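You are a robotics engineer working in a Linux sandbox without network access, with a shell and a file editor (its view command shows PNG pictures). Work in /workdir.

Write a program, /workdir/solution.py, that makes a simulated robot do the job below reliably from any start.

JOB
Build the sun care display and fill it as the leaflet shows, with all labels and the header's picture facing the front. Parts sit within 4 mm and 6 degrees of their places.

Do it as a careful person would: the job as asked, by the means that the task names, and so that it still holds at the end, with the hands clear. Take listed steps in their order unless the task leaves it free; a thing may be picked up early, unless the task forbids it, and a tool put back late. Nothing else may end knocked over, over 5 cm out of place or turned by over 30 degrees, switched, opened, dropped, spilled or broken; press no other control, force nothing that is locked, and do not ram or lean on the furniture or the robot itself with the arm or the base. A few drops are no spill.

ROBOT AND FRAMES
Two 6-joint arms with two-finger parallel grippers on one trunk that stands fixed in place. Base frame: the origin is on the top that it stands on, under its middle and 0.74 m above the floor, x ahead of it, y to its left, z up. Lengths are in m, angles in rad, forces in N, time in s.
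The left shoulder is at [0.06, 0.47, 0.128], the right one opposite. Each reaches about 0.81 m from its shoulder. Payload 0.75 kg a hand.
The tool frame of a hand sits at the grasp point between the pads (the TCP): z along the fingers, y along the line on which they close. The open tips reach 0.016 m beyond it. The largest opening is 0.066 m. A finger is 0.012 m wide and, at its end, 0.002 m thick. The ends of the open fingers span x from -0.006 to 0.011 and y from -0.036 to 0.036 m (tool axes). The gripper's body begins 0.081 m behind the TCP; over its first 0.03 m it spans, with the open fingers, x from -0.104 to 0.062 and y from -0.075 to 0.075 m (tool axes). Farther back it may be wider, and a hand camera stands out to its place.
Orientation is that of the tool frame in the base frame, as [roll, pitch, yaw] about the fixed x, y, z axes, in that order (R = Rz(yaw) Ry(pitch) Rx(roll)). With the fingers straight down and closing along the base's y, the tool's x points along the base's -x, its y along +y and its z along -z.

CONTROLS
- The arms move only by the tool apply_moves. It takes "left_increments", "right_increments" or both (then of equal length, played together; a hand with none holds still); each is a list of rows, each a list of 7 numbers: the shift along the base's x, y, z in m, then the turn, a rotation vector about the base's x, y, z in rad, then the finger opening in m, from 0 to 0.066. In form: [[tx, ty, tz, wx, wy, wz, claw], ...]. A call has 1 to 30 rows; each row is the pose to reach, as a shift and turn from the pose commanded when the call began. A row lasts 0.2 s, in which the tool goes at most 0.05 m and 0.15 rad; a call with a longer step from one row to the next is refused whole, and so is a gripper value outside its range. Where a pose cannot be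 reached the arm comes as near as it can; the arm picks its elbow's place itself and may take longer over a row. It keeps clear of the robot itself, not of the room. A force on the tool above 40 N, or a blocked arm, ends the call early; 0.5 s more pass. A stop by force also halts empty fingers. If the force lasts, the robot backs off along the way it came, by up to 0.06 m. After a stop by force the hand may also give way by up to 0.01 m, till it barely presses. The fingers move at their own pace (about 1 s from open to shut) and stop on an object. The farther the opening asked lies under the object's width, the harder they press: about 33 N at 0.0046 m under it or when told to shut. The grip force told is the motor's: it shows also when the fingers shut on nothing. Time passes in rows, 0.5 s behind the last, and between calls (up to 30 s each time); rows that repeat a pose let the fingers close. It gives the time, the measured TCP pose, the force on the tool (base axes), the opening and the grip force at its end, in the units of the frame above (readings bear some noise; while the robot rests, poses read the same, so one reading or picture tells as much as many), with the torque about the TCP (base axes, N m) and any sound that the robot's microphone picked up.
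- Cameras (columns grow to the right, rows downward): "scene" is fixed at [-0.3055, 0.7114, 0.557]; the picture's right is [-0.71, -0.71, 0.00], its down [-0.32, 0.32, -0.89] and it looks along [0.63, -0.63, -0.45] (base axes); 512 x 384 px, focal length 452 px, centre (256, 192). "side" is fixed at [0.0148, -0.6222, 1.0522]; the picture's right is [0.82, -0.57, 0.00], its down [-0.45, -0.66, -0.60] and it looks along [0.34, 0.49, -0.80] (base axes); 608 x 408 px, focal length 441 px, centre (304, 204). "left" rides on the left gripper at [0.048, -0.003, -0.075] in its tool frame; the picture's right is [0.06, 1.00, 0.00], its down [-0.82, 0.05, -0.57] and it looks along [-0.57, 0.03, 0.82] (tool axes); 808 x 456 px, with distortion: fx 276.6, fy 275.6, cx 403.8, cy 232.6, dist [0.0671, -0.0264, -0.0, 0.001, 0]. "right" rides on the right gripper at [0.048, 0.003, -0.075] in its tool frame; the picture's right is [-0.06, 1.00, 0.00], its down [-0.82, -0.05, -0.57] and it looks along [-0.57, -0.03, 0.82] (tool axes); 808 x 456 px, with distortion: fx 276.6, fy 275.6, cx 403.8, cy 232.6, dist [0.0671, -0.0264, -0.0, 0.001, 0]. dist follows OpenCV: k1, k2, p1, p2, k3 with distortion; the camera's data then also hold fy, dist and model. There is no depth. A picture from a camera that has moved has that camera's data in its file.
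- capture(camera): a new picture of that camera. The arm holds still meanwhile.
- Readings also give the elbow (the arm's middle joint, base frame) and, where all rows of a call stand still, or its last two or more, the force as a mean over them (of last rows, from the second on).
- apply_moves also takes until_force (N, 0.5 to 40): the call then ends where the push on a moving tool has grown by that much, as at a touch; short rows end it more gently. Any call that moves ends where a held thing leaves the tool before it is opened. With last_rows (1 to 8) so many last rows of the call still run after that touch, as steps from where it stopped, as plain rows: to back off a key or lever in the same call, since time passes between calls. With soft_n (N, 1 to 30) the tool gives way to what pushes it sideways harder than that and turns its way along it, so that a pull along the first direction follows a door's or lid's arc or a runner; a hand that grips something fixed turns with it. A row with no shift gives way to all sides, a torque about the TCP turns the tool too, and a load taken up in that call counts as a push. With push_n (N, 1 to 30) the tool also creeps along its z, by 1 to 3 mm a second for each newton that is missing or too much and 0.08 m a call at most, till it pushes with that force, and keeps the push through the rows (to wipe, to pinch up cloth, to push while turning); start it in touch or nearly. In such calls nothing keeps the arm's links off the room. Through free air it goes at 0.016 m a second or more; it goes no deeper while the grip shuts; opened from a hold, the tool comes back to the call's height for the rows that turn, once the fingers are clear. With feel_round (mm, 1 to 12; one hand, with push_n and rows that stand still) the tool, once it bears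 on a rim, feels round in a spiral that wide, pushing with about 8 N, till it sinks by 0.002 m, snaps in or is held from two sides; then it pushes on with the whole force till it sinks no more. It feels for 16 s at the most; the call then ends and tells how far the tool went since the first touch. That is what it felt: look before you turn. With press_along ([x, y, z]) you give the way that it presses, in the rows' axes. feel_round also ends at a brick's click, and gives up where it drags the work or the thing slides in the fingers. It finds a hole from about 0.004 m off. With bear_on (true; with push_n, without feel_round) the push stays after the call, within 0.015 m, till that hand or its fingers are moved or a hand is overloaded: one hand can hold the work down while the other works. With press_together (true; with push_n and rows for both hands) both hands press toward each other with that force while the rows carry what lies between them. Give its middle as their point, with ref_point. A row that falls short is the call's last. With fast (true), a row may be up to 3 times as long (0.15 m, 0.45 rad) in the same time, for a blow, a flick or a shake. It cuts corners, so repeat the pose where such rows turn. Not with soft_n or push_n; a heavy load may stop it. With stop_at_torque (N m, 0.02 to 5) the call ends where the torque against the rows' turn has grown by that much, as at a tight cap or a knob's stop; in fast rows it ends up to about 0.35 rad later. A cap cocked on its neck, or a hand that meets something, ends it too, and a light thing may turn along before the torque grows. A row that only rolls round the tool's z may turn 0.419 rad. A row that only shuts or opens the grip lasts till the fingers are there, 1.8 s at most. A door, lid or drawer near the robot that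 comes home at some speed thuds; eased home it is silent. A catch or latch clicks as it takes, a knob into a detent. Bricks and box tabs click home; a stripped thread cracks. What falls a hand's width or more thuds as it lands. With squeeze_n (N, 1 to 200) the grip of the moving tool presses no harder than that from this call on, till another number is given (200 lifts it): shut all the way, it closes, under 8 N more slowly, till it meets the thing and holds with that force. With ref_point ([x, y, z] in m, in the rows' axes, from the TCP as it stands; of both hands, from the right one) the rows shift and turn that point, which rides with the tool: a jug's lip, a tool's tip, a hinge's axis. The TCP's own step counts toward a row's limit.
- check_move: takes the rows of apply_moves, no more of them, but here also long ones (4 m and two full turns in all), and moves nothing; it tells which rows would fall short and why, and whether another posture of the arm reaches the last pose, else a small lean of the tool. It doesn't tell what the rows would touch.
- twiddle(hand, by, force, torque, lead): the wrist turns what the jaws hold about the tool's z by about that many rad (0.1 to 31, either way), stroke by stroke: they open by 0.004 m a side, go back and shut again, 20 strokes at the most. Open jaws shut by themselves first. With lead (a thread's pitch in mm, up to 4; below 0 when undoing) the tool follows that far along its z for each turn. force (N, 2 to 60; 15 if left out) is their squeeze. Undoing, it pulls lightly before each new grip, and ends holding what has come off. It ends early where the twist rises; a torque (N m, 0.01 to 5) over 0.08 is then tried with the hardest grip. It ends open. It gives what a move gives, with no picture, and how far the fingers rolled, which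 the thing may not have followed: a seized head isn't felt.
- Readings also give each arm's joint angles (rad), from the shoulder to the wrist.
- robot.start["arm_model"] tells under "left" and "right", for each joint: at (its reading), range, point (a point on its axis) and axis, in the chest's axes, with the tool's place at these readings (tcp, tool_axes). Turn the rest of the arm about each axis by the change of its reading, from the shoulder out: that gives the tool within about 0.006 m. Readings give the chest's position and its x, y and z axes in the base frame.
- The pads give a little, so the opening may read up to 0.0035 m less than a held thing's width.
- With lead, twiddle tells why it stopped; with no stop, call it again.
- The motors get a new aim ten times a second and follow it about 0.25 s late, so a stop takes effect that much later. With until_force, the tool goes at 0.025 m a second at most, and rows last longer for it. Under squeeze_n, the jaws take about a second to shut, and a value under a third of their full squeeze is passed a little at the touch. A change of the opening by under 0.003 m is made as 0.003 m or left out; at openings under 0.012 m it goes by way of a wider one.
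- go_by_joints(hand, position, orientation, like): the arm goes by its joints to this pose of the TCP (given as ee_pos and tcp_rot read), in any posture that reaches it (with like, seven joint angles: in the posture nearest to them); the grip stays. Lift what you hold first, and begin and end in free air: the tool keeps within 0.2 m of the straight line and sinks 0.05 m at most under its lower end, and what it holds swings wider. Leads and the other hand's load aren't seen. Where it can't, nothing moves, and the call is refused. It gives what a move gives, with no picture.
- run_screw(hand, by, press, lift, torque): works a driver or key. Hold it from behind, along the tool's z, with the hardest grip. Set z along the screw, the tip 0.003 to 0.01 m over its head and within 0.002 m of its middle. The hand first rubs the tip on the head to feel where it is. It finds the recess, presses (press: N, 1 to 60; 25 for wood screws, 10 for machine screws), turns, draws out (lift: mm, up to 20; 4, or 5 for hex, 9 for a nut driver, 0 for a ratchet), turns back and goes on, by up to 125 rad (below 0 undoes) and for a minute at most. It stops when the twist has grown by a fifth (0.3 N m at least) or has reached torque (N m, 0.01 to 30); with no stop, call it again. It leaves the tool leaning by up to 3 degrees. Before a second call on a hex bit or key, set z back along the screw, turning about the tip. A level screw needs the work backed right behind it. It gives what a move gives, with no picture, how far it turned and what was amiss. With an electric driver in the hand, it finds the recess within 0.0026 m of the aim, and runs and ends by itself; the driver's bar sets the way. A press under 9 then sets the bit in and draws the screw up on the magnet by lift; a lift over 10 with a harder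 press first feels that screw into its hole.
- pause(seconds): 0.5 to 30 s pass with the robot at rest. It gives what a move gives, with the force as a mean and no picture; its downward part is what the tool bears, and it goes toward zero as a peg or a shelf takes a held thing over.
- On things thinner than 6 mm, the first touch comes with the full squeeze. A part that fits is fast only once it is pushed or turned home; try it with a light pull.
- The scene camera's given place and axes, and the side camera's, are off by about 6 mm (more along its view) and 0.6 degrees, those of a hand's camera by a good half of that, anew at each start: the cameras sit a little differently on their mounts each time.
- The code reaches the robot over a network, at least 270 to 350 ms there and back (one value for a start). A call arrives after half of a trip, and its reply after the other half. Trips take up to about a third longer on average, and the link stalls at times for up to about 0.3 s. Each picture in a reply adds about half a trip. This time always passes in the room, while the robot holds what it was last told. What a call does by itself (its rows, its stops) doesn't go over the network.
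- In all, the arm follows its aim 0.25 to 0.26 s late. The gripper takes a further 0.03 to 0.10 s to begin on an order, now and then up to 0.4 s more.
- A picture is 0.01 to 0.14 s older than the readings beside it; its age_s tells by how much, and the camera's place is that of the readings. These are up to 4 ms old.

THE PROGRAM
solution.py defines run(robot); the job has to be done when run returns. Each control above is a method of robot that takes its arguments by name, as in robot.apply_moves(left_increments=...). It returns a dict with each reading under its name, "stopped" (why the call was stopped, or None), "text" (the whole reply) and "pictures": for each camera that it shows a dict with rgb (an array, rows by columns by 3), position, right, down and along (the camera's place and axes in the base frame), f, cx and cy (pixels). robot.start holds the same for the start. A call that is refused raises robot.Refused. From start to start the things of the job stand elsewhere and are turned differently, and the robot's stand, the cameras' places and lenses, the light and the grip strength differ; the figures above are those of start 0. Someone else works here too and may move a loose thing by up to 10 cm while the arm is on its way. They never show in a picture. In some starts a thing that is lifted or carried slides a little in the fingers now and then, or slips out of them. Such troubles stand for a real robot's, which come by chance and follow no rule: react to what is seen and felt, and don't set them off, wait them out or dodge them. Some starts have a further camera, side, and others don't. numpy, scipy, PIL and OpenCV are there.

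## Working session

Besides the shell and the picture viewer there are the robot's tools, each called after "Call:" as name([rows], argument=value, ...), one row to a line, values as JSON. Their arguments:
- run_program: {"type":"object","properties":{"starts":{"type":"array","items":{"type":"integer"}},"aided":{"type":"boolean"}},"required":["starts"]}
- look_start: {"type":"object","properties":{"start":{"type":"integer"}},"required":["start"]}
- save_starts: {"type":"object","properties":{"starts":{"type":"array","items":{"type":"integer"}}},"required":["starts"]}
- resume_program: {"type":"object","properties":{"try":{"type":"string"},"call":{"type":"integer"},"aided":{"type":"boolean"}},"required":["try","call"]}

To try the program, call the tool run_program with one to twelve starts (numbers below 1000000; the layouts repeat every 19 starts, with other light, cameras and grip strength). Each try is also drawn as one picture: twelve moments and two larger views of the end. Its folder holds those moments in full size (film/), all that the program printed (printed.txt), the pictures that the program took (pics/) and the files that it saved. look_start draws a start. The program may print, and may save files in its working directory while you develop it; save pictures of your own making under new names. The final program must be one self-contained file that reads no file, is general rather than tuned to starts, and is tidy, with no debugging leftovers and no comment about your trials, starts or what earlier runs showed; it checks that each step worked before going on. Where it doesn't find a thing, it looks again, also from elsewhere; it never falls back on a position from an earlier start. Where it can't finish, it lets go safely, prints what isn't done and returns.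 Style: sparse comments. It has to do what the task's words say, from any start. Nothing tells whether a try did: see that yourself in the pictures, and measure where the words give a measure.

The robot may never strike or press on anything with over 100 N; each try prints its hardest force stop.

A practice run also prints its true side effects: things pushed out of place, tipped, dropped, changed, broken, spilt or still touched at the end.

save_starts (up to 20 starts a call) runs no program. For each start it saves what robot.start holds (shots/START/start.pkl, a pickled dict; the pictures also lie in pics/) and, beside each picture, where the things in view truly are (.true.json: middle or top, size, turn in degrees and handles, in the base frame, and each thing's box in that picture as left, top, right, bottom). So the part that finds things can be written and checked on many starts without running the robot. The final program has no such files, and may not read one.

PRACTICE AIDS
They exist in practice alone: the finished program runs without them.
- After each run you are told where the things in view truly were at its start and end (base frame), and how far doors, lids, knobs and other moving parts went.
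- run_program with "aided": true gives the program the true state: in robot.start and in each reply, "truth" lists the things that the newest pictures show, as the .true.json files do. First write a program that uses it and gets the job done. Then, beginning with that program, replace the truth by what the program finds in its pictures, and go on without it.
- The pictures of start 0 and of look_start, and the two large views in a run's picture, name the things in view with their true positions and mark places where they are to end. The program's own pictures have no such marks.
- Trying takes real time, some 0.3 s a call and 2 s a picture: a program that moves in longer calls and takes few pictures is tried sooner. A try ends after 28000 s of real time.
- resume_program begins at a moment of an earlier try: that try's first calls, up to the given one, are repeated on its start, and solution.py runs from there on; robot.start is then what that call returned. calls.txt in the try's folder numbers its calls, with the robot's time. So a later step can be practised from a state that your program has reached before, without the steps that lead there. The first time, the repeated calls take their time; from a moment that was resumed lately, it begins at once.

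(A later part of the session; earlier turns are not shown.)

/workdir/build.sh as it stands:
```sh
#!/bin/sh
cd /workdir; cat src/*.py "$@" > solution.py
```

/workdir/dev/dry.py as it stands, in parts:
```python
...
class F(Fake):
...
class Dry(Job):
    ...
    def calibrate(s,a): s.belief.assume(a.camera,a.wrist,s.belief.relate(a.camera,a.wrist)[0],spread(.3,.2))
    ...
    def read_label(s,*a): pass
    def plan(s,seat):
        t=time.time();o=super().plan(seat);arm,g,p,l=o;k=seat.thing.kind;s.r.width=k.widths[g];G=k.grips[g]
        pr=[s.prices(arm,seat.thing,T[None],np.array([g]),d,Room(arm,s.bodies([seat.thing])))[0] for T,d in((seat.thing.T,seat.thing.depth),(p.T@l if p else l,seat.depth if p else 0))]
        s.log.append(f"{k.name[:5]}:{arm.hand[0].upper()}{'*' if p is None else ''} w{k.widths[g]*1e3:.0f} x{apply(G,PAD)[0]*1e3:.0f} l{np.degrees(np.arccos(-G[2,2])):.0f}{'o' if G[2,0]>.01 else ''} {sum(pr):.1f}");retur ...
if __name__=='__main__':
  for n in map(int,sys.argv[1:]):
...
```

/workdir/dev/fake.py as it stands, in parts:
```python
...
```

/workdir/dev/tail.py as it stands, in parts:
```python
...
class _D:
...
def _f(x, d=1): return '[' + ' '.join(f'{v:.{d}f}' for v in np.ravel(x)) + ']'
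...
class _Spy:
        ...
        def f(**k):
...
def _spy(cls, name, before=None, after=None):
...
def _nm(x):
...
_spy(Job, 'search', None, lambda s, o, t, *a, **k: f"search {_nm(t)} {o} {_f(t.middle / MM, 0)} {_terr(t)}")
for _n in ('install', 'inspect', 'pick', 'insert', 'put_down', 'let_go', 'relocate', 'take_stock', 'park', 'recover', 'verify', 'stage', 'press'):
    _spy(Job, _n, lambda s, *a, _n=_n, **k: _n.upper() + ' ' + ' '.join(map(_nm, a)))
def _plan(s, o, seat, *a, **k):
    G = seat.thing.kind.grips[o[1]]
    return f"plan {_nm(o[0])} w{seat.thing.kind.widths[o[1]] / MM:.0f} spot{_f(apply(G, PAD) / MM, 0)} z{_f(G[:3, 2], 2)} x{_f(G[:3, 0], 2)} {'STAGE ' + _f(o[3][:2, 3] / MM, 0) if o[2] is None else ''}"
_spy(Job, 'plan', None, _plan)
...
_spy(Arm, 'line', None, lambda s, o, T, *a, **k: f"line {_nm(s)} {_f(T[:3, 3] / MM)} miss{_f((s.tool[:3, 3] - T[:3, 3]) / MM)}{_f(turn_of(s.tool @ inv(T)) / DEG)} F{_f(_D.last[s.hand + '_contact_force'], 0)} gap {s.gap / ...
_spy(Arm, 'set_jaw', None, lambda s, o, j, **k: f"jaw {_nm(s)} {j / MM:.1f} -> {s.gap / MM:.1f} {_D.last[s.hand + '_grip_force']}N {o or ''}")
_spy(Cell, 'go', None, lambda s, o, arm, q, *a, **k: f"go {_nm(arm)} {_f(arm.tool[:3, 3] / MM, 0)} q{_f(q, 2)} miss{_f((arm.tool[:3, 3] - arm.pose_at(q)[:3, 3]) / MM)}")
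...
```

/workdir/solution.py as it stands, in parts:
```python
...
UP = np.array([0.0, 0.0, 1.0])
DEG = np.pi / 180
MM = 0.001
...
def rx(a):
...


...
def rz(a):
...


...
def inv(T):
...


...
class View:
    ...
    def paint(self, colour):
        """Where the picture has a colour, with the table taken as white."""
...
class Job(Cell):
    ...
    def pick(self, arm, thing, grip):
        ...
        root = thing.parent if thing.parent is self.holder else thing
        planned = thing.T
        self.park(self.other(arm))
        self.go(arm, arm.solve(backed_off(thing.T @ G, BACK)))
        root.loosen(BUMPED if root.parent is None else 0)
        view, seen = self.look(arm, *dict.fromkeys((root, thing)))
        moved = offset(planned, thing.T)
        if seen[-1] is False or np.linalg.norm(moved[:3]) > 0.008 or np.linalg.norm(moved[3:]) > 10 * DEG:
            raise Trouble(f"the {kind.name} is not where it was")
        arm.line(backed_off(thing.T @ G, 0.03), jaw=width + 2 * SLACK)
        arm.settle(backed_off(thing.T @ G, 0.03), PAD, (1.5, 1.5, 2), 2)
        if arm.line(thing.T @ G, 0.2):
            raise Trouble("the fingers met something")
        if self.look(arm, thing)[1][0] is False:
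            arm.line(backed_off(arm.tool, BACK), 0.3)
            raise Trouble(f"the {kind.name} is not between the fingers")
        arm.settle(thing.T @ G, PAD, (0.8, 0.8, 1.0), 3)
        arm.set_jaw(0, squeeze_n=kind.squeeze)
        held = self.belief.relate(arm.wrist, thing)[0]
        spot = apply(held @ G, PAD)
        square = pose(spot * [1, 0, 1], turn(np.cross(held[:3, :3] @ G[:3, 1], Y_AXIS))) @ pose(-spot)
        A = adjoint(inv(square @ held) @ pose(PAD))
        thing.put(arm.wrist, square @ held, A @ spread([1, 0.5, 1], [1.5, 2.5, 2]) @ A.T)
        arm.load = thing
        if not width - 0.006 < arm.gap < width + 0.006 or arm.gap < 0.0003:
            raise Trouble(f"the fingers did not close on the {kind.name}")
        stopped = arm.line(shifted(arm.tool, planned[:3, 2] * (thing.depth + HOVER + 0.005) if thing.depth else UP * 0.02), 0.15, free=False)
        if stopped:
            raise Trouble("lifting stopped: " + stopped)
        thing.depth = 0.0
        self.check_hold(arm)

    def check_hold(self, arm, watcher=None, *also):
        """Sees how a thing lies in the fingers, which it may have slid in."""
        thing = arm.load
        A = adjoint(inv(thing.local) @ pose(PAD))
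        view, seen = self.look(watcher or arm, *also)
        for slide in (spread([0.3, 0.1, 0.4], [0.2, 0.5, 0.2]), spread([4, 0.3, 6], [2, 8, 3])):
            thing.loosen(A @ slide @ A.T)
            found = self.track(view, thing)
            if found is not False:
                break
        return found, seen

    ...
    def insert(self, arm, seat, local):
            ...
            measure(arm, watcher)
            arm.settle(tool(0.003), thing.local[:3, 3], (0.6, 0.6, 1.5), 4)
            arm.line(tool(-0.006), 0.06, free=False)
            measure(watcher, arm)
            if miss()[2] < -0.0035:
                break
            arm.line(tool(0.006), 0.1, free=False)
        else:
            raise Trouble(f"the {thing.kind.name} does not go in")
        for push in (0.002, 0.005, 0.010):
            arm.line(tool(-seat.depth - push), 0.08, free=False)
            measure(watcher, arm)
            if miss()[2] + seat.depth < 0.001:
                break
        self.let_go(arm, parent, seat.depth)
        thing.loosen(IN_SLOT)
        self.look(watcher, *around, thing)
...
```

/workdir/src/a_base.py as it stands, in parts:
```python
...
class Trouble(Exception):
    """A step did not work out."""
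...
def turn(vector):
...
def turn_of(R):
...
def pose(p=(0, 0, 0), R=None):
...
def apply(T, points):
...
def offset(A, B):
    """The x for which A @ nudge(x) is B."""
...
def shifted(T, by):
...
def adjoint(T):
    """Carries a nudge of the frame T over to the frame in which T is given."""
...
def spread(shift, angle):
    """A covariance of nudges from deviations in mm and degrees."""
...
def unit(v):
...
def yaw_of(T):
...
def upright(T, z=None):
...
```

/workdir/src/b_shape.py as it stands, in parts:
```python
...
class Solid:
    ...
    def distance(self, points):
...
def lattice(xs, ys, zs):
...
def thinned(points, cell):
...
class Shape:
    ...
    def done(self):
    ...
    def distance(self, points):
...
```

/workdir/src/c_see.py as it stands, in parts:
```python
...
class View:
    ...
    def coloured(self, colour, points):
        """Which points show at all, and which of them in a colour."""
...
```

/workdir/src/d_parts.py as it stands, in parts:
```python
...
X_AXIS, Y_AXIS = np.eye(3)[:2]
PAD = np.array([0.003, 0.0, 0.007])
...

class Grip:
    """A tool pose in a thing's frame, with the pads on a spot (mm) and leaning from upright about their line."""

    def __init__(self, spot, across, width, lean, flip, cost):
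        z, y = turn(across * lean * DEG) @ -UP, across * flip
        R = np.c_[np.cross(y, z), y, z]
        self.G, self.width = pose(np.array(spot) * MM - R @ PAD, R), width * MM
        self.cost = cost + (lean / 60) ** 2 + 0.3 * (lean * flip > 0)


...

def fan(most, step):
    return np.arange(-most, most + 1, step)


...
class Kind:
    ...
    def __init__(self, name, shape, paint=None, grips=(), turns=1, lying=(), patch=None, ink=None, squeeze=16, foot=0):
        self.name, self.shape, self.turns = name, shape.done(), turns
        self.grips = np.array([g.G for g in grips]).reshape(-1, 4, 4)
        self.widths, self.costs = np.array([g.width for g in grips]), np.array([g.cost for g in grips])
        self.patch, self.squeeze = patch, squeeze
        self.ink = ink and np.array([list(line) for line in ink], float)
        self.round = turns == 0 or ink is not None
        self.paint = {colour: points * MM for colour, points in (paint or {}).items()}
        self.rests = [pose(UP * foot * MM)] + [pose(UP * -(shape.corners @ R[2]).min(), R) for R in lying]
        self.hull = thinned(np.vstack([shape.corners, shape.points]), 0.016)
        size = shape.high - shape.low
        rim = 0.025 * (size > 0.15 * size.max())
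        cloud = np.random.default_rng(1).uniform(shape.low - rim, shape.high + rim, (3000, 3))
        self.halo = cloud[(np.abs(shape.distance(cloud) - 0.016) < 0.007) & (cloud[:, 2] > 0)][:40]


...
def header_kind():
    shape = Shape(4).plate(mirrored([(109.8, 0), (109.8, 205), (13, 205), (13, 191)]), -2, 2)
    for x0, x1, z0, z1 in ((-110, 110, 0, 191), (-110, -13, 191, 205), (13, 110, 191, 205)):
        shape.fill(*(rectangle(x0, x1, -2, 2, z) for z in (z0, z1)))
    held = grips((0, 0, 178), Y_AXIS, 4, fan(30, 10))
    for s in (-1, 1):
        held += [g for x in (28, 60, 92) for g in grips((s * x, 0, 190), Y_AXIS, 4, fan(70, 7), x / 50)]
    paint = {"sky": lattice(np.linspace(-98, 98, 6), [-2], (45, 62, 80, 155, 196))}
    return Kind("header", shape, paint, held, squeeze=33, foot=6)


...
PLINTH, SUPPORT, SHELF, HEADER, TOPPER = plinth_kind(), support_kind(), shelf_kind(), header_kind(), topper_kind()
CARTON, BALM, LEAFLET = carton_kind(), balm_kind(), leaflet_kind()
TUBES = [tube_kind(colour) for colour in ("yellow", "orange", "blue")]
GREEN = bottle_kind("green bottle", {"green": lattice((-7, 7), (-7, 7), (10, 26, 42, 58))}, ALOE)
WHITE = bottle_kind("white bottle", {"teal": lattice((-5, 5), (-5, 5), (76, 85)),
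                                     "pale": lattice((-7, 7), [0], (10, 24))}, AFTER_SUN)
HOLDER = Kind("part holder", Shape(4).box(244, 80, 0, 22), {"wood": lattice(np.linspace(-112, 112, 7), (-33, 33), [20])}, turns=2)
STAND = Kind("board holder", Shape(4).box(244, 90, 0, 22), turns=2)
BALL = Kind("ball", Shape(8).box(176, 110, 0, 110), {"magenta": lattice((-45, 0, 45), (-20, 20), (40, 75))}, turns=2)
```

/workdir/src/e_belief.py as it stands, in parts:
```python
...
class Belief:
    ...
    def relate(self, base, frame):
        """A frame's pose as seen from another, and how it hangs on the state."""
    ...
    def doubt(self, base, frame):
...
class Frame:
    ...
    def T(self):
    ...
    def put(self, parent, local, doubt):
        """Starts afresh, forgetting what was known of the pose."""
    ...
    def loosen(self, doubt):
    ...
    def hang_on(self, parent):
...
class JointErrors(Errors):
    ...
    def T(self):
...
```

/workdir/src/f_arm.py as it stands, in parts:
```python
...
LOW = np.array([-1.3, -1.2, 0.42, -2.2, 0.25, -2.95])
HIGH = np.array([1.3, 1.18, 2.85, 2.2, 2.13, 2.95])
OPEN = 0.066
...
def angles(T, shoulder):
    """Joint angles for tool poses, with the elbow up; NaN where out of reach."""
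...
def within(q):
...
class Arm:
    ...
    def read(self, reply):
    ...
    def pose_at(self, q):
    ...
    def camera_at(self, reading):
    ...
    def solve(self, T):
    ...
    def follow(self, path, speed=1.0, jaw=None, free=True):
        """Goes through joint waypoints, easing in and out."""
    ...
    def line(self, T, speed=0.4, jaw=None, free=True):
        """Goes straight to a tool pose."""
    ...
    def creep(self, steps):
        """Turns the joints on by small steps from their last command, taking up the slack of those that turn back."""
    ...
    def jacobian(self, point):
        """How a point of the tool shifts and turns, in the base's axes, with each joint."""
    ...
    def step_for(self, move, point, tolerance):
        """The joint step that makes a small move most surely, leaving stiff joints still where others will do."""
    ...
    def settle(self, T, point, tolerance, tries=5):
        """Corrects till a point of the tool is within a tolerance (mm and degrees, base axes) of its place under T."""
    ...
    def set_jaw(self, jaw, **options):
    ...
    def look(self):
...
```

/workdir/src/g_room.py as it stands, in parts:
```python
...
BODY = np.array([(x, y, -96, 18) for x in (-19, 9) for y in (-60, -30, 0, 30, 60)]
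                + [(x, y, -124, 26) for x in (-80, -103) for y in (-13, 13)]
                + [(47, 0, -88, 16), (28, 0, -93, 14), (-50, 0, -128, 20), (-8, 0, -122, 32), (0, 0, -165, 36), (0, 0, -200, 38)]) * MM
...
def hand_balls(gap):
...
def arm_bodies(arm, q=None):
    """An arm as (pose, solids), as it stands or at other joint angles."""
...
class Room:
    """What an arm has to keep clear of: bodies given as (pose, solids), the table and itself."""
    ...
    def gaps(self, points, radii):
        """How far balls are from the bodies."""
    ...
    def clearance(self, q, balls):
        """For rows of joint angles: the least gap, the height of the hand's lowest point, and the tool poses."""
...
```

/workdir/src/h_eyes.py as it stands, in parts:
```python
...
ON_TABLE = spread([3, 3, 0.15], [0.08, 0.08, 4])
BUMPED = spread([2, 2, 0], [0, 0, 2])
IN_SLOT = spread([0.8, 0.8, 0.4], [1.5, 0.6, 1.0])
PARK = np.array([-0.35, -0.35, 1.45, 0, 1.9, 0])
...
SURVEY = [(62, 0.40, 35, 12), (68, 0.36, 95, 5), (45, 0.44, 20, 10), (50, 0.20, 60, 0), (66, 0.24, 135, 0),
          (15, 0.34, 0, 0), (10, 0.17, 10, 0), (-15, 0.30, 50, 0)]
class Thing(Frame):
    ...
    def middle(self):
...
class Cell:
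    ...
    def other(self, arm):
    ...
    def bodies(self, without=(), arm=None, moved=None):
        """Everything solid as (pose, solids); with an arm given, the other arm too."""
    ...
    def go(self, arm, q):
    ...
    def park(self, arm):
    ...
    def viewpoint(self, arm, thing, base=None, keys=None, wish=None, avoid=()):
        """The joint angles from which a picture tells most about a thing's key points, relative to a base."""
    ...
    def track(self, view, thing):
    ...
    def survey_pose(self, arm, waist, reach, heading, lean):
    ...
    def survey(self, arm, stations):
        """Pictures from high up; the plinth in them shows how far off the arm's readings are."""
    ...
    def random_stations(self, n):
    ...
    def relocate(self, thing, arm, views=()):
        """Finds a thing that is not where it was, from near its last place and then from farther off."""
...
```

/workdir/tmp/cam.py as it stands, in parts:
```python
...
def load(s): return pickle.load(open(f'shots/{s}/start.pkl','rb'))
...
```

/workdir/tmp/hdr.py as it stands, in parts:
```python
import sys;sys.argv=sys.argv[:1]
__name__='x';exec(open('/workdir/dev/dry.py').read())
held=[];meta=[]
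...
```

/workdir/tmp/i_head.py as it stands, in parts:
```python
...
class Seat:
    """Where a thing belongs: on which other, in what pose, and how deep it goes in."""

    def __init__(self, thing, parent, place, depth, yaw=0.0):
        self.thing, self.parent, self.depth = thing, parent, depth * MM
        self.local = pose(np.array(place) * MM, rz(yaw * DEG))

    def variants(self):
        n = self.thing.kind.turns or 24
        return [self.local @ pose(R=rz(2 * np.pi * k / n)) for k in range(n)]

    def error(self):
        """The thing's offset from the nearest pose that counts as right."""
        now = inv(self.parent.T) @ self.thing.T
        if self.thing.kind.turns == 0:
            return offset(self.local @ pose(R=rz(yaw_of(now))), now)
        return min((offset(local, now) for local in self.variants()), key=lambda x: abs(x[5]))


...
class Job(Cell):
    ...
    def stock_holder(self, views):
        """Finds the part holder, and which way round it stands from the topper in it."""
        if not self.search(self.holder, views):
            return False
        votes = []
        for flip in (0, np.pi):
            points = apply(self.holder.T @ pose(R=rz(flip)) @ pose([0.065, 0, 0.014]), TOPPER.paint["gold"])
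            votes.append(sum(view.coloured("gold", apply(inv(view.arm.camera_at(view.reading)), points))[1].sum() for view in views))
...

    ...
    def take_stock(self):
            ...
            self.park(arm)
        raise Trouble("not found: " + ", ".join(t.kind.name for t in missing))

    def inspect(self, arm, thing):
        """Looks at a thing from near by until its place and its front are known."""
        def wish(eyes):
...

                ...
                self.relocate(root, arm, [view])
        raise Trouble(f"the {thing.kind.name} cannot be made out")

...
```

```bash
cd /workdir && python3 - <<'E'
s=open('src/d_parts.py').read()
a=s.index('class Grip:');b=s.index('def fan(')
s=s[:a]+'''GRIP = np.dtype([("hold", float, (4, 4)), ("take", float, (4, 4)), ("width", float), ("cost", float)])


def grips(spot, across, width, leans, cost=0.0, skew=0.0):
    """Tool poses in a thing's frame, with the pads on a spot (mm) and leaning from upright about their line.

    With a skew the tool is tipped toward the thing's front while it takes it.
    """
    found = []
    for lean in leans:
        for flip in (1, -1):
            z, y = turn(across * lean * DEG) @ -UP, across * flip
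            hold, take = (pose(np.array(spot) * MM, rx(a * DEG) @ np.c_[np.cross(y, z), y, z]) @ pose(-PAD) for a in (0, skew))
            found.append((hold, take, width * MM, cost + (lean / 60) ** 2 + 0.3 * (lean * flip > 0)))
    return found


'''+s[b:]
s=s.replace('''        self.grips = np.array([g.G for g in grips]).reshape(-1, 4, 4)
        self.widths, self.costs = np.array([g.width for g in grips]), np.array([g.cost for g in grips])
        self.patch, self.squeeze = patch, squeeze
''','''        self.grips, self.patch, self.squeeze = np.array(list(grips), GRIP), patch, squeeze
''')
s=s.replace('''    held = grips((0, 0, 178), Y_AXIS, 4, fan(30, 10))
    for s in (-1, 1):
        held += [g for x in (28, 60, 92) for g in grips((s * x, 0, 190), Y_AXIS, 4, fan(70, 7), x / 50)]
''','''    held = grips((0, 0, 178), Y_AXIS, 4, fan(42, 7))
    for x in (-28, 28, -60, 60):
        held += [g for skew in (0, 6, 10, 14) for g in grips((x, 0, 190), Y_AXIS, 4, fan(70, 7), abs(x) / 30 + skew / 2, skew)]
''')
open('src/d_parts.py','w').write(s)
E
cat > src/i_job.py <<'E'


# ---------------------------------------------------------------- choosing grips

BACK = 0.06
HOVER = 0.014
SLACK = 0.007


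class Seat:
    """Where a thing belongs: on which other, in what pose, and how deep it goes in."""

    def __init__(self, thing, parent, place, depth, yaw=0.0):
        self.thing, self.parent, self.depth = thing, parent, depth * MM
        self.local = pose(np.array(place) * MM, rz(yaw * DEG))
        n = thing.kind.turns or 24
        self.variants = np.array([self.local @ pose(R=rz(2 * np.pi * k / n)) for k in range(n)])

    def error(self):
        """The thing's offset from the nearest pose that counts as right."""
        now = inv(self.parent.T) @ self.thing.T
        if self.thing.kind.turns == 0:
            return offset(self.local @ pose(R=rz(yaw_of(now))), now)
        return min((offset(local, now) for local in self.variants), key=lambda x: abs(x[5]))


def backed_off(tools, distance):
    out = np.array(tools)
    out[..., :3, 3] += unit(0.5 * UP - out[..., :3, 2]) * distance
    return out


def prices(arm, kind, places, grips, depth, room=None, stage="hold"):
    """How awkward each grip is for an arm at each of a thing's poses; infinite if it does not work.

    Without a room, only the reach counts.
    """
    shape, tools = (len(places), len(grips)), (places[:, None] @ grips[stage]).reshape(-1, 4, 4)
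    own = kind.shape.distance(BODY[:, :3] @ grips[stage][:, :3, :3].transpose(0, 2, 1) + grips[stage][:, None, :3, 3])
    own, widths, costs = (np.tile(v, len(places)) for v in ((own - BODY[:, 3]).min(1), grips["width"], grips["cost"]))
    lifted = [pose(UP * h) @ tools for h in (depth / 2 + 0.007, depth + HOVER + 0.006)]
    q = angles(np.stack([tools, *lifted, *(backed_off(tools, BACK * s) for s in (0.3, 0.6, 1))], 1), arm.shoulder)
    ok = within(q).all(1) & (np.ptp(q, axis=1).max(1) < 1) & (own > 0.003)
    q = np.nan_to_num(q)
    tight = np.maximum(1 - np.minimum(q - LOW, HIGH - q).min(1) / [0.05, 0.15, 0.35, 0.2, 0.15, 0.1], 0)
    price = np.where(ok, costs / 2 + (tight ** 2).sum(1) + 0.2 * q[:, 0, 3] ** 2, np.inf)
    for width in np.unique(widths[ok]) if room else ():
        rows = np.flatnonzero(ok & (widths == width))
        balls = hand_balls(min(width + 2 * SLACK, OPEN))
        for part in np.array_split(rows, 1 + len(rows) // 300):
            gap, low = (v.reshape(len(part), -1).min(1) for v in room.clearance(q[part].reshape(-1, 6), balls)[:2])
            gap = np.minimum(gap, own[part])
            price[part] += np.where((gap > 0.003) & (low > 0.0005), 4 * np.maximum(1 - gap / 0.016, 0) ** 2, np.inf)
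    return price.reshape(shape)


def cheapest(grips, price, most):
    index = np.argsort(price)[:min(np.isfinite(price).sum(), most)]
    return grips[index], price[index]


class Planner(Cell):
    def __init__(self, robot):
        super().__init__(robot)
        add, plinth = self.add, self.plinth
        self.holder, self.stand, self.header, self.topper, self.shelf = (add(k) for k in (HOLDER, STAND, HEADER, TOPPER, SHELF))
        self.supports = add(SUPPORT), add(SUPPORT)
        self.scenery = add(LEAFLET), add(BALL)
        self.seats = [Seat(support, plinth, (x, 28, 12), 14, 90) for support, x in zip(self.supports, (118, -118))]
        self.seats += [Seat(self.shelf, plinth, (0, 28, 66), 17), Seat(self.header, plinth, (0, 70, 8), 18),
                       Seat(self.topper, self.header, (0, 0, 175), 30)]
        self.seats += [Seat(add(kind), self.shelf, (x, 0, 4), 10) for kind, x in ((GREEN, -72), (CARTON, 0), (WHITE, 72))]
        self.seats += [Seat(add(kind), plinth, (x, -44, 14), 12) for kind, x in zip(TUBES + [BALM] * 2, (-62, 0, 62, -122, 122))]

    def rooms(self, thing, moved=None):
        return {arm: Room(arm, self.bodies([thing], moved=moved)) for arm in self.arms}

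    def foresee(self, seat):
        """The poses that will have changed by the time that a seat's turn has come."""
        moved = {}
        for s in self.seats[:self.seats.index(seat)]:
            if s.thing.parent is not s.parent:
                moved[s.thing] = moved.get(s.parent, s.parent.T) @ s.local
        return moved

    def takes(self, thing, rooms):
        """For each arm the best grips for taking a thing as it stands, with their prices."""
        kind = thing.kind
        return {arm: cheapest(kind.grips, prices(arm, kind, thing.T[None], kind.grips, thing.depth, rooms[arm], "take")[0],
                              200 if kind.turns else 40) for arm in self.arms}

    def straight_in(self, seat, takes, rooms):
        """The best way to bring a thing into its seat in one go: price, arm, grip, parent and pose."""
        best = (np.inf,)
        for arm, (grips, price) in takes.items():
            if len(grips):
                total = price + prices(arm, seat.thing.kind, seat.parent.T @ seat.variants, grips, seat.depth, rooms[arm])
                v, g = np.unravel_index(total.argmin(), total.shape)
                if total[v, g] < best[0]:
                    best = total[v, g], arm, grips[g], seat.parent, seat.variants[v]
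        return best

    def by_way_of_table(self, seat, takes, rooms):
        """The same with a stop on a free spot of the table, from which it can be taken anew when its turn has come."""
        kind, moved = seat.thing.kind, self.foresee(seat)
        later, goals = self.rooms(seat.thing, moved), moved.get(seat.parent, seat.parent.T) @ seat.variants[:2]
        ends = {arm: cheapest(kind.grips, prices(arm, kind, goals, kind.grips, seat.depth, later[arm]).min(0), 16) for arm in self.arms}
        spots = lattice(np.arange(0.13, 0.5, 0.03), np.arange(-0.5, 0.35, 0.03), np.arange(12) * np.pi / 6)
        places = np.array([pose([x, y, 0], rz(yaw)) for x, y, yaw in spots])
        feet = thinned(kind.hull * [1, 1, 0], 0.016) + 0.01 * UP
        gap = rooms[self.right].gaps(feet @ places[:, :3, :3].transpose(0, 2, 1) + places[:, None, :3, 3], 0).min(1)
        places, crowd = places[gap > 0.02], 2 * (1 - gap[gap > 0.02] / Room.REACH) ** 2
        for now, then in (({}, {}), (rooms, later)):
            first, second = ({arm: price[:24] + prices(arm, kind, places, grips[:24], 0.0, room.get(arm))
                              for arm, (grips, price) in leg.items() if len(grips)} for leg, room in ((takes, now), (ends, then)))
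            if not first or not second or not len(places):
                return (np.inf,)
            total = crowd + np.hstack(list(first.values())).min(1) + np.minimum(np.hstack(list(second.values())).min(1), 30)
            keep = np.argsort(total + (0 if now else self.rng.random(len(total))))[:60]
            places, crowd = places[keep], crowd[keep]
        arm = min(first, key=lambda a: first[a][keep[0]].min())
        return total[keep[0]] + 2, arm, takes[arm][0][first[arm][keep[0]].argmin()], None, places[0]

    def plan(self, seat, aside=False):
        """The arm and grip to use next, and the parent and pose to bring the thing to."""
        rooms = self.rooms(seat.thing)
        takes = self.takes(seat.thing, rooms)
        best = (np.inf,) if aside else self.straight_in(seat, takes, rooms)
        if best[0] > 6 and seat.thing.kind not in (SUPPORT, HEADER, TOPPER):
            best = min(best, self.by_way_of_table(seat, takes, rooms), key=lambda way: way[0])
        if not np.isfinite(best[0]):
            raise Trouble(f"there is no grip for the {seat.thing.kind.name}")
        return best[1:]

    def gets_shut_in(self, seat):
        """Whether the display will be in the way of taking a thing."""
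        now, then = (min(price.min(initial=99) for _, price in self.takes(seat.thing, self.rooms(seat.thing, moved)).values())
                     for moved in (None, self.foresee(seat)))
        return then > now + 2.5


# ---------------------------------------------------------------- handling things

SNUG = (0.5, 0.5, 1.5, 0.9, 0.9, 0.9)
EASY = (1.2, 1.2, 1.5, 1.5, 1.5, 1.5)


class Job(Planner):
    def __init__(self, robot):
        super().__init__(robot)
        self.done = []

    # ---- taking stock

    def stock_holder(self, views):
        """Finds the part holder, and which way round it stands from the topper in it."""
        if not self.search(self.holder, views):
            return False
        votes = []
        for flip in (0, np.pi):
            points = apply(self.holder.T @ pose(R=rz(flip)) @ pose([0.065, 0, 0.014]), TOPPER.paint["gold"])
            votes.append(sum(view.coloured("gold", apply(inv(view.arm.camera_at(view.reading)), points))[1].sum() for view in views))
        self.holder.local = self.holder.local @ pose(R=rz(np.pi * (votes[1] > votes[0])))
        for thing, x, z, yaw in ((self.supports[0], -90, 8, 90), (self.supports[1], -30, 8, 90), (self.topper, 65, 14, 0)):
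            thing.put(self.holder, pose(np.array([x, 0, z]) * MM, rz(yaw * DEG)), IN_SLOT)
            thing.known, thing.depth = True, (22 - z) * MM
        return True

    def search(self, thing, views, lying=False):
        found = super().search(thing, views, lying)
        if found and thing is self.header:
            self.stand.put(None, upright(thing.T, 0), ON_TABLE)
            self.stand.known, thing.depth = True, 16 * MM
        return found

    def take_stock(self):
        views = []
        for arm in self.arms:
            arm.line(shifted(arm.tool, [-0.02, 0, 0.31 - arm.tool[2, 3]]), jaw=OPEN)
        for arm in self.arms:
            self.go(arm, self.survey_pose(arm, 0, 0.3, 0, 0))
            self.calibrate(arm)
        for arm, stations in ((self.left, SURVEY[:4] + SURVEY[5:6]), (self.right, SURVEY)):
            views += self.survey(arm, stations)
            self.park(arm)
        loose = [seat.thing for seat in self.seats[5:]]
        for attempt in range(4):
            if self.plinth.known:
                for thing in (self.header, *self.scenery, self.shelf, *loose):
                    if not thing.known:
                        self.search(thing, views)
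                if not self.holder.known:
                    self.stock_holder(views)
            missing = [t for t in (self.plinth, self.holder, self.header, self.shelf, *loose) if not t.known]
            if not missing:
                return
            arm = self.left if missing[0] in (self.holder, self.header) else self.right
            views += self.survey(arm, self.random_stations(4))
            self.park(arm)
        raise Trouble("not found: " + ", ".join(t.kind.name for t in missing))

    def inspect(self, thing):
        """Looks at a thing from near by until its place and its front are known."""
        def wish(eyes):
            ways = unit(apply(inv(thing.T), eyes) - thing.kind.shape.middle)
            if thing.faced:
                return 0 * ways[:, 0]
            if thing.kind.patch:
                return 4 * np.minimum(np.abs(ways[:, 1]), 0.75)
            fresh = np.ones(len(eyes))
            for eye in thing.tried:
                fresh = np.minimum(fresh, (1 - unit(ways[:, :2]) @ unit(apply(inv(thing.T), eye)[:2])) / 1.3)
            return 5 * fresh + 3 * np.minimum(np.hypot(*ways[:, :2].T), 0.8)

        root = thing.parent or thing
        for _ in range(7):
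            arm = self.left if thing.middle[1] > 0.03 else self.right
            self.park(self.other(arm))
            root.loosen(BUMPED if root.parent is None else 0)
            self.go(arm, self.viewpoint(arm, thing, wish=wish))
            view, seen = self.look(arm, *dict.fromkeys((root, thing)))
            if seen[-1] and thing.faced:
                return
            if seen[0] is False and not seen[-1]:
                self.relocate(root, arm, [view])
        raise Trouble(f"the {thing.kind.name} cannot be made out")

    # ---- picking up

    def pick(self, arm, thing, grip):
        kind, take, width = thing.kind, grip["take"], grip["width"]
        root, planned = thing.parent or thing, thing.T
        self.park(self.other(arm))
        self.go(arm, arm.solve(backed_off(thing.T @ take, BACK)))
        root.loosen(BUMPED if root.parent is None else 0)
        view, seen = self.look(arm, *dict.fromkeys((root, thing)))
        moved = offset(planned, thing.T)
        if seen[-1] is False or np.linalg.norm(moved[:3]) > 0.008 or np.linalg.norm(moved[3:]) > 10 * DEG:
            raise Trouble(f"the {kind.name} is not where it was")
        arm.line(backed_off(thing.T @ take, 0.03), jaw=width + 2 * SLACK)
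        arm.settle(backed_off(thing.T @ take, 0.03), PAD, EASY, 2)
        if arm.line(thing.T @ take, 0.2):
            raise Trouble("the fingers met something")
        if self.look(arm, thing)[1][0] is False:
            raise Trouble(f"the {kind.name} is not between the fingers")
        arm.settle(thing.T @ take, PAD, (0.8, 0.8, 1.0, 1.5, 1.5, 1.5), 3)
        arm.set_jaw(0, squeeze_n=kind.squeeze)
        if not max(width - 0.005, 0.0005) < arm.gap < width + 0.006:
            raise Trouble(f"the fingers did not close on the {kind.name}")
        held = self.belief.relate(arm.wrist, thing)[0]
        spot = apply(held @ take, PAD)
        square = pose(spot * [1, 0, 1], turn(np.cross(held[:3, :3] @ grip["hold"][:3, 1], Y_AXIS))) @ pose(-spot)
        A = adjoint(inv(square @ held) @ pose(PAD))
        thing.put(arm.wrist, square @ held, A @ spread([1, 0.5, 1], [1.5, 2.5, 2]) @ A.T)
        arm.load, arm.width = thing, arm.gap
        rise, thing.depth = planned[:3, 2] * (thing.depth + HOVER + 0.005) if thing.depth else UP * 0.02, 0.0
        stopped = arm.line(shifted(arm.tool, rise), 0.15, free=False)
        if stopped:
            raise Trouble("lifting stopped: " + stopped)
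        self.check_hold(arm)

    def check_hold(self, arm, watcher=None, *also):
        """Sees how a thing lies in the fingers, which it may have slid in."""
        thing = arm.load
        if arm.gap < max(arm.width - 0.006, 0.0005):
            raise Trouble(f"the {thing.kind.name} has slipped out")
        A = adjoint(inv(thing.local) @ pose(PAD))
        view, seen = self.look(watcher or arm, *also)
        for slide in (spread([0.3, 0.1, 0.4], [0.2, 0.5, 0.2]), spread([4, 0.3, 6], [2, 8, 3])):
            thing.loosen(A @ slide @ A.T)
            found = self.track(view, thing)
            if found is not False:
                break
        return found

    # ---- putting down

    def let_go(self, arm, parent, depth):
        thing, arm.load = arm.load, None
        thing.hang_on(parent)
        thing.depth = depth
        arm.set_jaw(arm.gap + 0.012)
        arm.line(backed_off(arm.tool, BACK), 0.25, free=False)
        arm.set_jaw(OPEN)

    def wiggle(self, arm, place, radius):
        """Rubs the foot of a held thing about, with the shoulder still."""
        t = np.linspace(0, 2 * np.pi, 31)[:, None] * self.rng.choice([-1, 1], 3)
        waves = radius * np.sin(t * [2, 3, 1])
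        moves = np.c_[waves[:, :2] @ place[:3, :2].T, np.zeros((31, 2)), 0.6 * waves[:, 2] / max(arm.load.kind.shape.high[0], 0.05)]
        scale = 1 / (UNITS * [0.3, 0.3, 0.3, 1, 1, 0.3])
        J = scale[:, None] * arm.jacobian(arm.load.local[:3, 3]) * [1, 0, 1, 1, 1, 1]
        return arm.creep(np.diff(moves, axis=0) * scale @ J @ np.linalg.inv(J.T @ J + np.eye(6) / 0.1 ** 2))

    def feed(self, arm, place, depth):
        """Lowers a held thing into its place: onward while it follows, with a growing wiggle while it does not."""
        thing, start, asked, stalls = arm.load, arm.tool, arm.q, 0
        tip, axis = thing.local[:3, 3], place[:3, 2]

        def height():
            return (thing.T[:3, 3] - place[:3, 3]) @ axis

        top = height()
        while stalls < 6:
            before = height()
            inside = before < depth - 0.002
            goal = shifted(start, axis * (min(before, depth) - top - 0.0035 - 0.002 * inside - 0.0005 * stalls))
            now = arm.pose_at(asked)
            step = arm.step_for(np.r_[apply(goal, tip) - apply(now, tip), turn_of(goal @ inv(now))], tip, (0.4, 0.4, 0.6, 0.6, 0.6, 0.4))
            asked = asked + step
            stopped = arm.creep([step / 4] * 4)
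            if stalls and not stopped:
                stopped = self.wiggle(arm, place, 0.0015 if inside else 0.0012 + 0.0007 * stalls)
            if stopped:
                raise Trouble("pushing stopped: " + stopped)
            if height() < min(before, depth) - 0.0018:
                stalls = 0
            elif height() < 0.0012 + 0.0003 * stalls:
                return True
            else:
                stalls += 1
        return False

    def put_down(self, arm, place):
        thing = arm.load
        self.go(arm, arm.solve(shifted(place, UP * (HOVER + 0.006)) @ inv(thing.local)))
        self.check_hold(arm)
        arm.line(shifted(place, UP * 0.004) @ inv(thing.local), 0.15)
        if not self.feed(arm, place, 0.0):
            raise Trouble(f"the {thing.kind.name} does not reach the table")
        self.let_go(arm, None, 0.0)
        thing.put(None, upright(thing.T, 0), ON_TABLE)

    def insert(self, arm, seat, local):
        thing, parent, watcher = seat.thing, seat.parent, self.other(arm)
        shape = thing.kind.shape
        keys = shape.corners[shape.corners[:, 2] < 0.003] * ([0, 0, 1] if thing.kind.round else 1)
        keys = np.vstack([keys, keys + 0.03 * UP])
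        around = [parent] if parent is self.plinth else [self.plinth, parent]
        tolerance = SNUG[:5] + (min(SNUG[5], 0.4 * MM / shape.high[0] / DEG),)

        def tool(height):
            return parent.T @ local @ pose(UP * (seat.depth + height)) @ inv(thing.local)

        def measure(*arms):
            return [self.check_hold(arm, a, *around) for a in arms]

        self.go(arm, arm.solve(tool(HOVER)))
        self.plinth.loosen(BUMPED / 4)
        measure(arm)
        seated = tool(-seat.depth)
        avoid = [body for T in (seated, backed_off(seated, BACK)) for body in arm_bodies(arm, angles(T, arm.shoulder))]
        for attempt in range(3):
            self.go(watcher, self.viewpoint(watcher, thing, parent, keys, avoid=avoid))
            if measure(watcher)[0] and np.sqrt(np.diag(self.belief.doubt(parent, thing))[:2].max()) < 0.45 * MM:
                break
        for attempt in range(3):
            arm.line(tool(0.005), 0.15, free=not attempt)
            arm.settle(tool(0.004), thing.local[:3, 3], EASY, 2)
            measure(arm, watcher)
            arm.settle(tool(0.003), thing.local[:3, 3], tolerance)
            if self.feed(arm, parent.T @ local, seat.depth):
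                break
        else:
            raise Trouble(f"the {thing.kind.name} does not go in")
        measure(watcher)
        self.let_go(arm, parent, seat.depth)
        thing.loosen(IN_SLOT)
        self.look(watcher, *around, thing)
        self.look(arm, *around, thing)

    def seated(self, seat):
        x = seat.error()
        return seat.thing.parent is seat.parent and np.hypot(*x[:2]) < 0.003 and abs(x[2]) < 0.002 and np.abs(x[3:]).max() < 4 * DEG

    def recover(self):
        for arm in self.arms:
            if arm.load:
                raise Trouble("stuck")
            if arm.jaw < OPEN:
                arm.set_jaw(arm.gap + 0.012)
                arm.line(backed_off(arm.tool, BACK), 0.25, free=False)
                arm.set_jaw(OPEN)

    def install(self, seat, aside=False):
        thing = seat.thing
        for attempt in range(6):
            try:
                self.inspect(thing)
                arm, grip, parent, local = self.plan(seat, aside)
                self.pick(arm, thing, grip)
                if parent is None:
                    self.put_down(arm, local)
                    if aside:
                        return
                else:
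                    self.insert(arm, seat, local)
                    self.seated(seat)
                    return
            except Trouble:
                self.recover()
        raise Trouble("given up")

    def work(self):
        self.take_stock()
        for seat in self.seats[len(self.done):]:
            if seat.thing is self.header:
                for later in self.seats[5:]:
                    if self.gets_shut_in(later):
                        self.install(later, aside=True)
            self.install(seat)
            self.done.append(seat)
        for arm in self.arms:
            self.park(arm)


def run(robot):
    Job(robot).work()
E
python3 - <<'E'
s=open('/workdir/dev/dry.py').read()
a=s.index('    def plan(');b=s.index("if __name__")
s=s[:a]+'''    def feed(s,arm,place,depth): arm.line(place@inv(arm.load.local));return True
    def plan(s,seat,aside=False):
        o=super().plan(seat,aside);arm,g,p,l=o;k=seat.thing.kind;s.r.width=g['width'];G=g['hold'];gs=np.array([g],GRIP)
        pr=[prices(arm,k,T[None],gs,d,Room(arm,s.bodies([seat.thing])),st)[0,0] for T,d,st in((seat.thing.T,seat.thing.depth,'take'),(p.T@l if p else l,seat.depth if p else 0,'hold'))]
        sk=np.linalg.norm(offset(G,g['take'])[3:])/DEG;x=apply(G,PAD)[0]*1e3
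        s.log.append(f"{k.name[:3]}:{arm.hand[0].upper()}{'*' if p is None else ''}{'!' if aside else ''}"+(f"w{g['width']*1e3:.0f}" if k in(CARTON,SHELF,*TUBES) and g['width']>.03 else '')+(f"x{x:.0f}" if abs(x)>1 else '')+(f"sk{sk:.0f}" if sk>1 else '')+(f"l{np.degrees(np.arccos(-G[2,2])):.0f}({sum(pr):.1f})" if sum(pr)>2.5 else ''));return o
    def recover(s):
        e=sys.exc_info()[1];s.log.append(f'!!{e} '+'/'.join(f.name for f in traceback.extract_tb(e.__traceback__)[1:]))
        for a in s.arms:
            if a.load: a.load.put(None,pose([0,2,0]),IN_SLOT)
            a.load=None;a.jaw=OPEN;a.follow([PARK*[-a.side,1,1,1,1,1]])
        raise Skip
    def install(s,seat,aside=False):
        try: super().install(seat,aside)
        except Skip:
            if not aside: seat.thing.put(seat.parent,seat.local,IN_SLOT)
class Skip(Exception): pass
if __name__=='__main__':
  for n in map(int,sys.argv[1:]):
    r=F(n);j=Dry(r);t=time.time()
    try: j.work()
    except Exception: traceback.print_exc()
    print(n,f'{r.t:.0f}s p{r.pics} cpu{time.time()-t:.0f}',' '.join(j.log),flush=True)
'''
open('/workdir/dev/dry.py','w').write(s)
s=open('/workdir/dev/tail.py').read()
s=s.replace("G = seat.thing.kind.grips[o[1]]","G = o[1]['take']").replace("seat.thing.kind.widths[o[1]]","o[1]['width']")
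s=s.replace("'stage', 'press'):","'stage', 'press', 'feed'):")
s=s.replace("_spy(Arm, 'set_jaw'","""def _where(s):
    j = _D.job; t = s.load
    if not t: return ''
    seat = [x for x in j.seats if x.thing is t][0]; x = seat.error() / UNITS; x[2] -= seat.depth / MM
    return 'at' + _f(x) if abs(x[:3]).max() < 50 else f'z {t.T[2, 3] / MM:.1f}'
_spy(Arm, 'creep', None, lambda s, o, steps: f"{'wiggle' if len(steps) > 20 else 'creep'} {_nm(s)} {_f(np.sum(steps, 0) / MM, 0) if len(steps) <= 20 else ''} {_where(s)} F{_f(_D.last[s.hand + '_contact_force'], 0)} {o or ''}")
_spy(Arm, 'set_jaw'""")
open('/workdir/dev/tail.py','w').write(s)
E
export OMP_NUM_THREADS=1 OPENBLAS_NUM_THREADS=1; (python3 dev/dry.py 8 2>&1 | cut -c1-900) & (python3 dev/dry.py 0 2>&1 | cut -c1-900); wait
```

```text
0 704s p171 cpu33 sup:L sup:L she:Rw56x-30 hea:Lx28sk14l42(10.6) top:L gre:R car:R* car:Lw60 whi:R* whi:L yel:R ora:Ll50(5.1) blu:R lip:L lip:R
8 708s p175 cpu34 sup:L sup:L she:Rw56 ora:R*! hea:L top:L gre:R car:Rw60 whi:R yel:R ora:R blu:R lip:R* lip:L lip:R
```

```bash
cd /workdir && echo '{}' > tmp/cfg.json; ./build.sh dev/tail.py; export OMP_NUM_THREADS=1 OPENBLAS_NUM_THREADS=1; nohup nice python3 dev/dry.py 1 2 3 4 5 6 7 9 10 11 12 13 14 15 16 17 18 > tmp/dry.txt 2>&1 &
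```

```text
(no output)
```

Call:
run_program(starts=[8,0,1], aided=true)

```text
start 8: the program ran to its end; ended at 588 s after 245 calls; force stops 0; side effects: none; picture: runs/012_start8/film.png
truly, at the start (base frame, m): shelf support middle [0.326, 0.433, 0.044], turned -89.0 degrees; shelf support middle [0.326, 0.373, 0.044], turned -89.0 degrees; display shelf middle [0.193, -0.322, 0.007], turned 94.0 degrees; header board middle [0.557, 0.137, 0.108], turned -88.0 degrees; sun topper middle [0.327, 0.278, 0.04], turned -89.0 degrees; yellow tester tube middle [0.346, -0.477, 0.056], turned 166.0 degrees; orange tester tube middle [0.479, -0.093, 0.056], turned 68.0 degrees; blue tester tube middle [0.492, -0.286, 0.056], turned 63.0 degrees; green tester bottle middle [0.331, -0.246, 0.044], turned -149.0 degrees; white tester bottle middle [0.422, -0.334, 0.044], turned 2.0 degrees; cooling mask carton middle [0.426, -0.558, 0.041], turned -128.0 degrees; lip balm stick middle [0.498, -0.404, 0.035], turned 171.0 degrees; lip balm stick middle [0.571, -0.051, 0.035], turned 76.0 degrees; display plinth middle [0.335, -0.02, 0.013], turned -90.0 degrees; slotted part holder middle [0.326, 0.343, 0.011], turned -89.0 degrees; slotted board holder middle [0.561, 0.137, 0.011], turned -88.0 degrees
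truly, at the end (base frame, m): shelf support middle [0.363, -0.138, 0.048], turned -90.0 degrees; shelf support middle [0.363, 0.098, 0.048], turned -90.0 degrees; display shelf middle [0.364, -0.019, 0.073], turned -90.0 degrees; header board middle [0.557, 0.137, 0.108], turned -88.0 degrees; sun topper middle [0.327, 0.278, 0.04], turned -90.0 degrees; yellow tester tube middle [0.346, -0.477, 0.056], turned 166.0 degrees; orange tester tube middle [0.479, -0.093, 0.056], turned 68.0 degrees; blue tester tube middle [0.492, -0.286, 0.056], turned 63.0 degrees; green tester bottle middle [0.331, -0.246, 0.044], turned -149.0 degrees; white tester bottle middle [0.422, -0.334, 0.044], turned 2.0 degrees; cooling mask carton middle [0.426, -0.558, 0.041], turned -128.0 degrees; lip balm stick middle [0.498, -0.404, 0.035], turned 171.0 degrees; lip balm stick middle [0.571, -0.051, 0.035], turned 76.0 degrees; display plinth middle [0.335, -0.02, 0.013], turned -90.0 degrees; slotted board holder middle [0.561, 0.137, 0.011], turned -88.0 degrees; leaflet middle [0.652, -0.383, 0.133], turned -90.0 degrees
CRASH Trouble('given up') run/run/work/_install/install
calls 245 pics 75 t 588 cpu 80 done 3

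start 0: the program ran to its end; ended at 184 s after 70 calls; force stops 0; side effects: none; picture: runs/012_start0/film.png
truly, at the start (base frame, m): shelf support middle [0.328, 0.494, 0.044], turned -122.0 degrees; shelf support middle [0.296, 0.444, 0.044], turned -122.0 degrees; display shelf middle [0.083, -0.23, 0.007], turned -124.0 degrees; header board middle [0.591, 0.223, 0.108], turned -106.0 degrees; sun topper middle [0.245, 0.364, 0.04], turned -122.0 degrees; yellow tester tube middle [0.423, -0.422, 0.056], turned 146.0 degrees; orange tester tube middle [0.624, 0.022, 0.056], turned -39.0 degrees; blue tester tube middle [0.456, -0.125, 0.056], turned -18.0 degrees; green tester bottle middle [0.445, -0.222, 0.044], turned 175.0 degrees; white tester bottle middle [0.529, -0.053, 0.044], turned -69.0 degrees; cooling mask carton middle [0.433, -0.298, 0.041], turned 39.0 degrees; lip balm stick middle [0.518, -0.301, 0.035], turned 109.0 degrees; lip balm stick middle [0.382, -0.122, 0.035], turned -55.0 degrees; slotted part holder middle [0.28, 0.418, 0.011], turned -122.0 degrees; slotted board holder middle [0.595, 0.222, 0.011], turned -106.0 degrees; display plinth middle [0.335, 0.08, 0.013], turned -90.0 degrees
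truly, at the end (base frame, m): shelf support middle [0.328, 0.494, 0.044], turned -122.0 degrees; shelf support middle [0.296, 0.444, 0.044], turned -122.0 degrees; display shelf middle [0.083, -0.23, 0.007], turned -124.0 degrees; header board middle [0.591, 0.223, 0.108], turned -106.0 degrees; sun topper middle [0.245, 0.364, 0.04], turned -122.0 degrees; yellow tester tube middle [0.423, -0.422, 0.056], turned 146.0 degrees; orange tester tube middle [0.624, 0.022, 0.056], turned -39.0 degrees; blue tester tube middle [0.456, -0.125, 0.056], turned -18.0 degrees; green tester bottle middle [0.445, -0.222, 0.044], turned 175.0 degrees; white tester bottle middle [0.529, -0.053, 0.044], turned -69.0 degrees; cooling mask carton middle [0.433, -0.298, 0.041], turned 39.0 degrees; lip balm stick middle [0.518, -0.301, 0.035], turned 109.0 degrees; lip balm stick middle [0.382, -0.122, 0.035], turned -55.0 degrees; slotted part holder middle [0.28, 0.418, 0.011], turned -122.0 degrees
CRASH Trouble('not found: white bottle, blue tube') run/run/work/take_stock
calls 70 pics 30 t 184 cpu 45 done 0

start 1: the program ran to its end; ended at 352 s after 142 calls; force stops 0; side effects: none; picture: runs/012_start1/film.png
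truly, at the start (base frame, m): shelf support middle [0.363, 0.461, 0.044], turned -87.0 degrees; shelf support middle [0.366, 0.402, 0.044], turned -87.0 degrees; display shelf middle [0.15, -0.124, 0.007], turned -96.0 degrees; header board middle [0.59, 0.229, 0.108], turned -72.0 degrees; sun topper middle [0.371, 0.307, 0.04], turned -87.0 degrees; yellow tester tube middle [0.464, -0.306, 0.056], turned -136.0 degrees; orange tester tube middle [0.506, -0.156, 0.056], turned 95.0 degrees; blue tester tube middle [0.306, -0.206, 0.056], turned 37.0 degrees; green tester bottle middle [0.48, -0.003, 0.044], turned -136.0 degrees; white tester bottle middle [0.457, -0.376, 0.044], turned -79.0 degrees; cooling mask carton middle [0.438, -0.181, 0.041], turned -108.0 degrees; lip balm stick middle [0.271, -0.354, 0.035], turned 145.0 degrees; lip balm stick middle [0.473, -0.079, 0.035], turned -104.0 degrees; display plinth middle [0.335, 0.08, 0.013], turned -90.0 degrees; slotted part holder middle [0.368, 0.372, 0.011], turned -87.0 degrees; slotted board holder middle [0.593, 0.23, 0.011], turned -72.0 degrees
truly, at the end (base frame, m): shelf support middle [0.363, -0.039, 0.048], turned -90.0 degrees; shelf support middle [0.365, 0.197, 0.048], turned 90.0 degrees; display shelf middle [0.221, -0.083, 0.007], turned -89.0 degrees; header board middle [0.59, 0.229, 0.108], turned -72.0 degrees; sun topper middle [0.372, 0.307, 0.04], turned -87.0 degrees; yellow tester tube middle [0.464, -0.306, 0.056], turned -136.0 degrees; orange tester tube middle [0.506, -0.156, 0.056], turned 95.0 degrees; blue tester tube middle [0.306, -0.206, 0.056], turned 37.0 degrees; green tester bottle middle [0.48, -0.003, 0.044], turned -136.0 degrees; white tester bottle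 middle [0.457, -0.376, 0.044], turned -79.0 degrees; cooling mask carton middle [0.438, -0.181, 0.041], turned -108.0 degrees; lip balm stick middle [0.271, -0.354, 0.035], turned 145.0 degrees; lip balm stick middle [0.473, -0.079, 0.035], turned -104.0 degrees; display plinth middle [0.336, 0.08, 0.013], turned -90.0 degrees; slotted part holder middle [0.368, 0.371, 0.011], turned -87.0 degrees
CRASH Trouble('stuck') run/run/work/_install/install/recover
calls 142 pics 41 t 352 cpu 45 done 2
```

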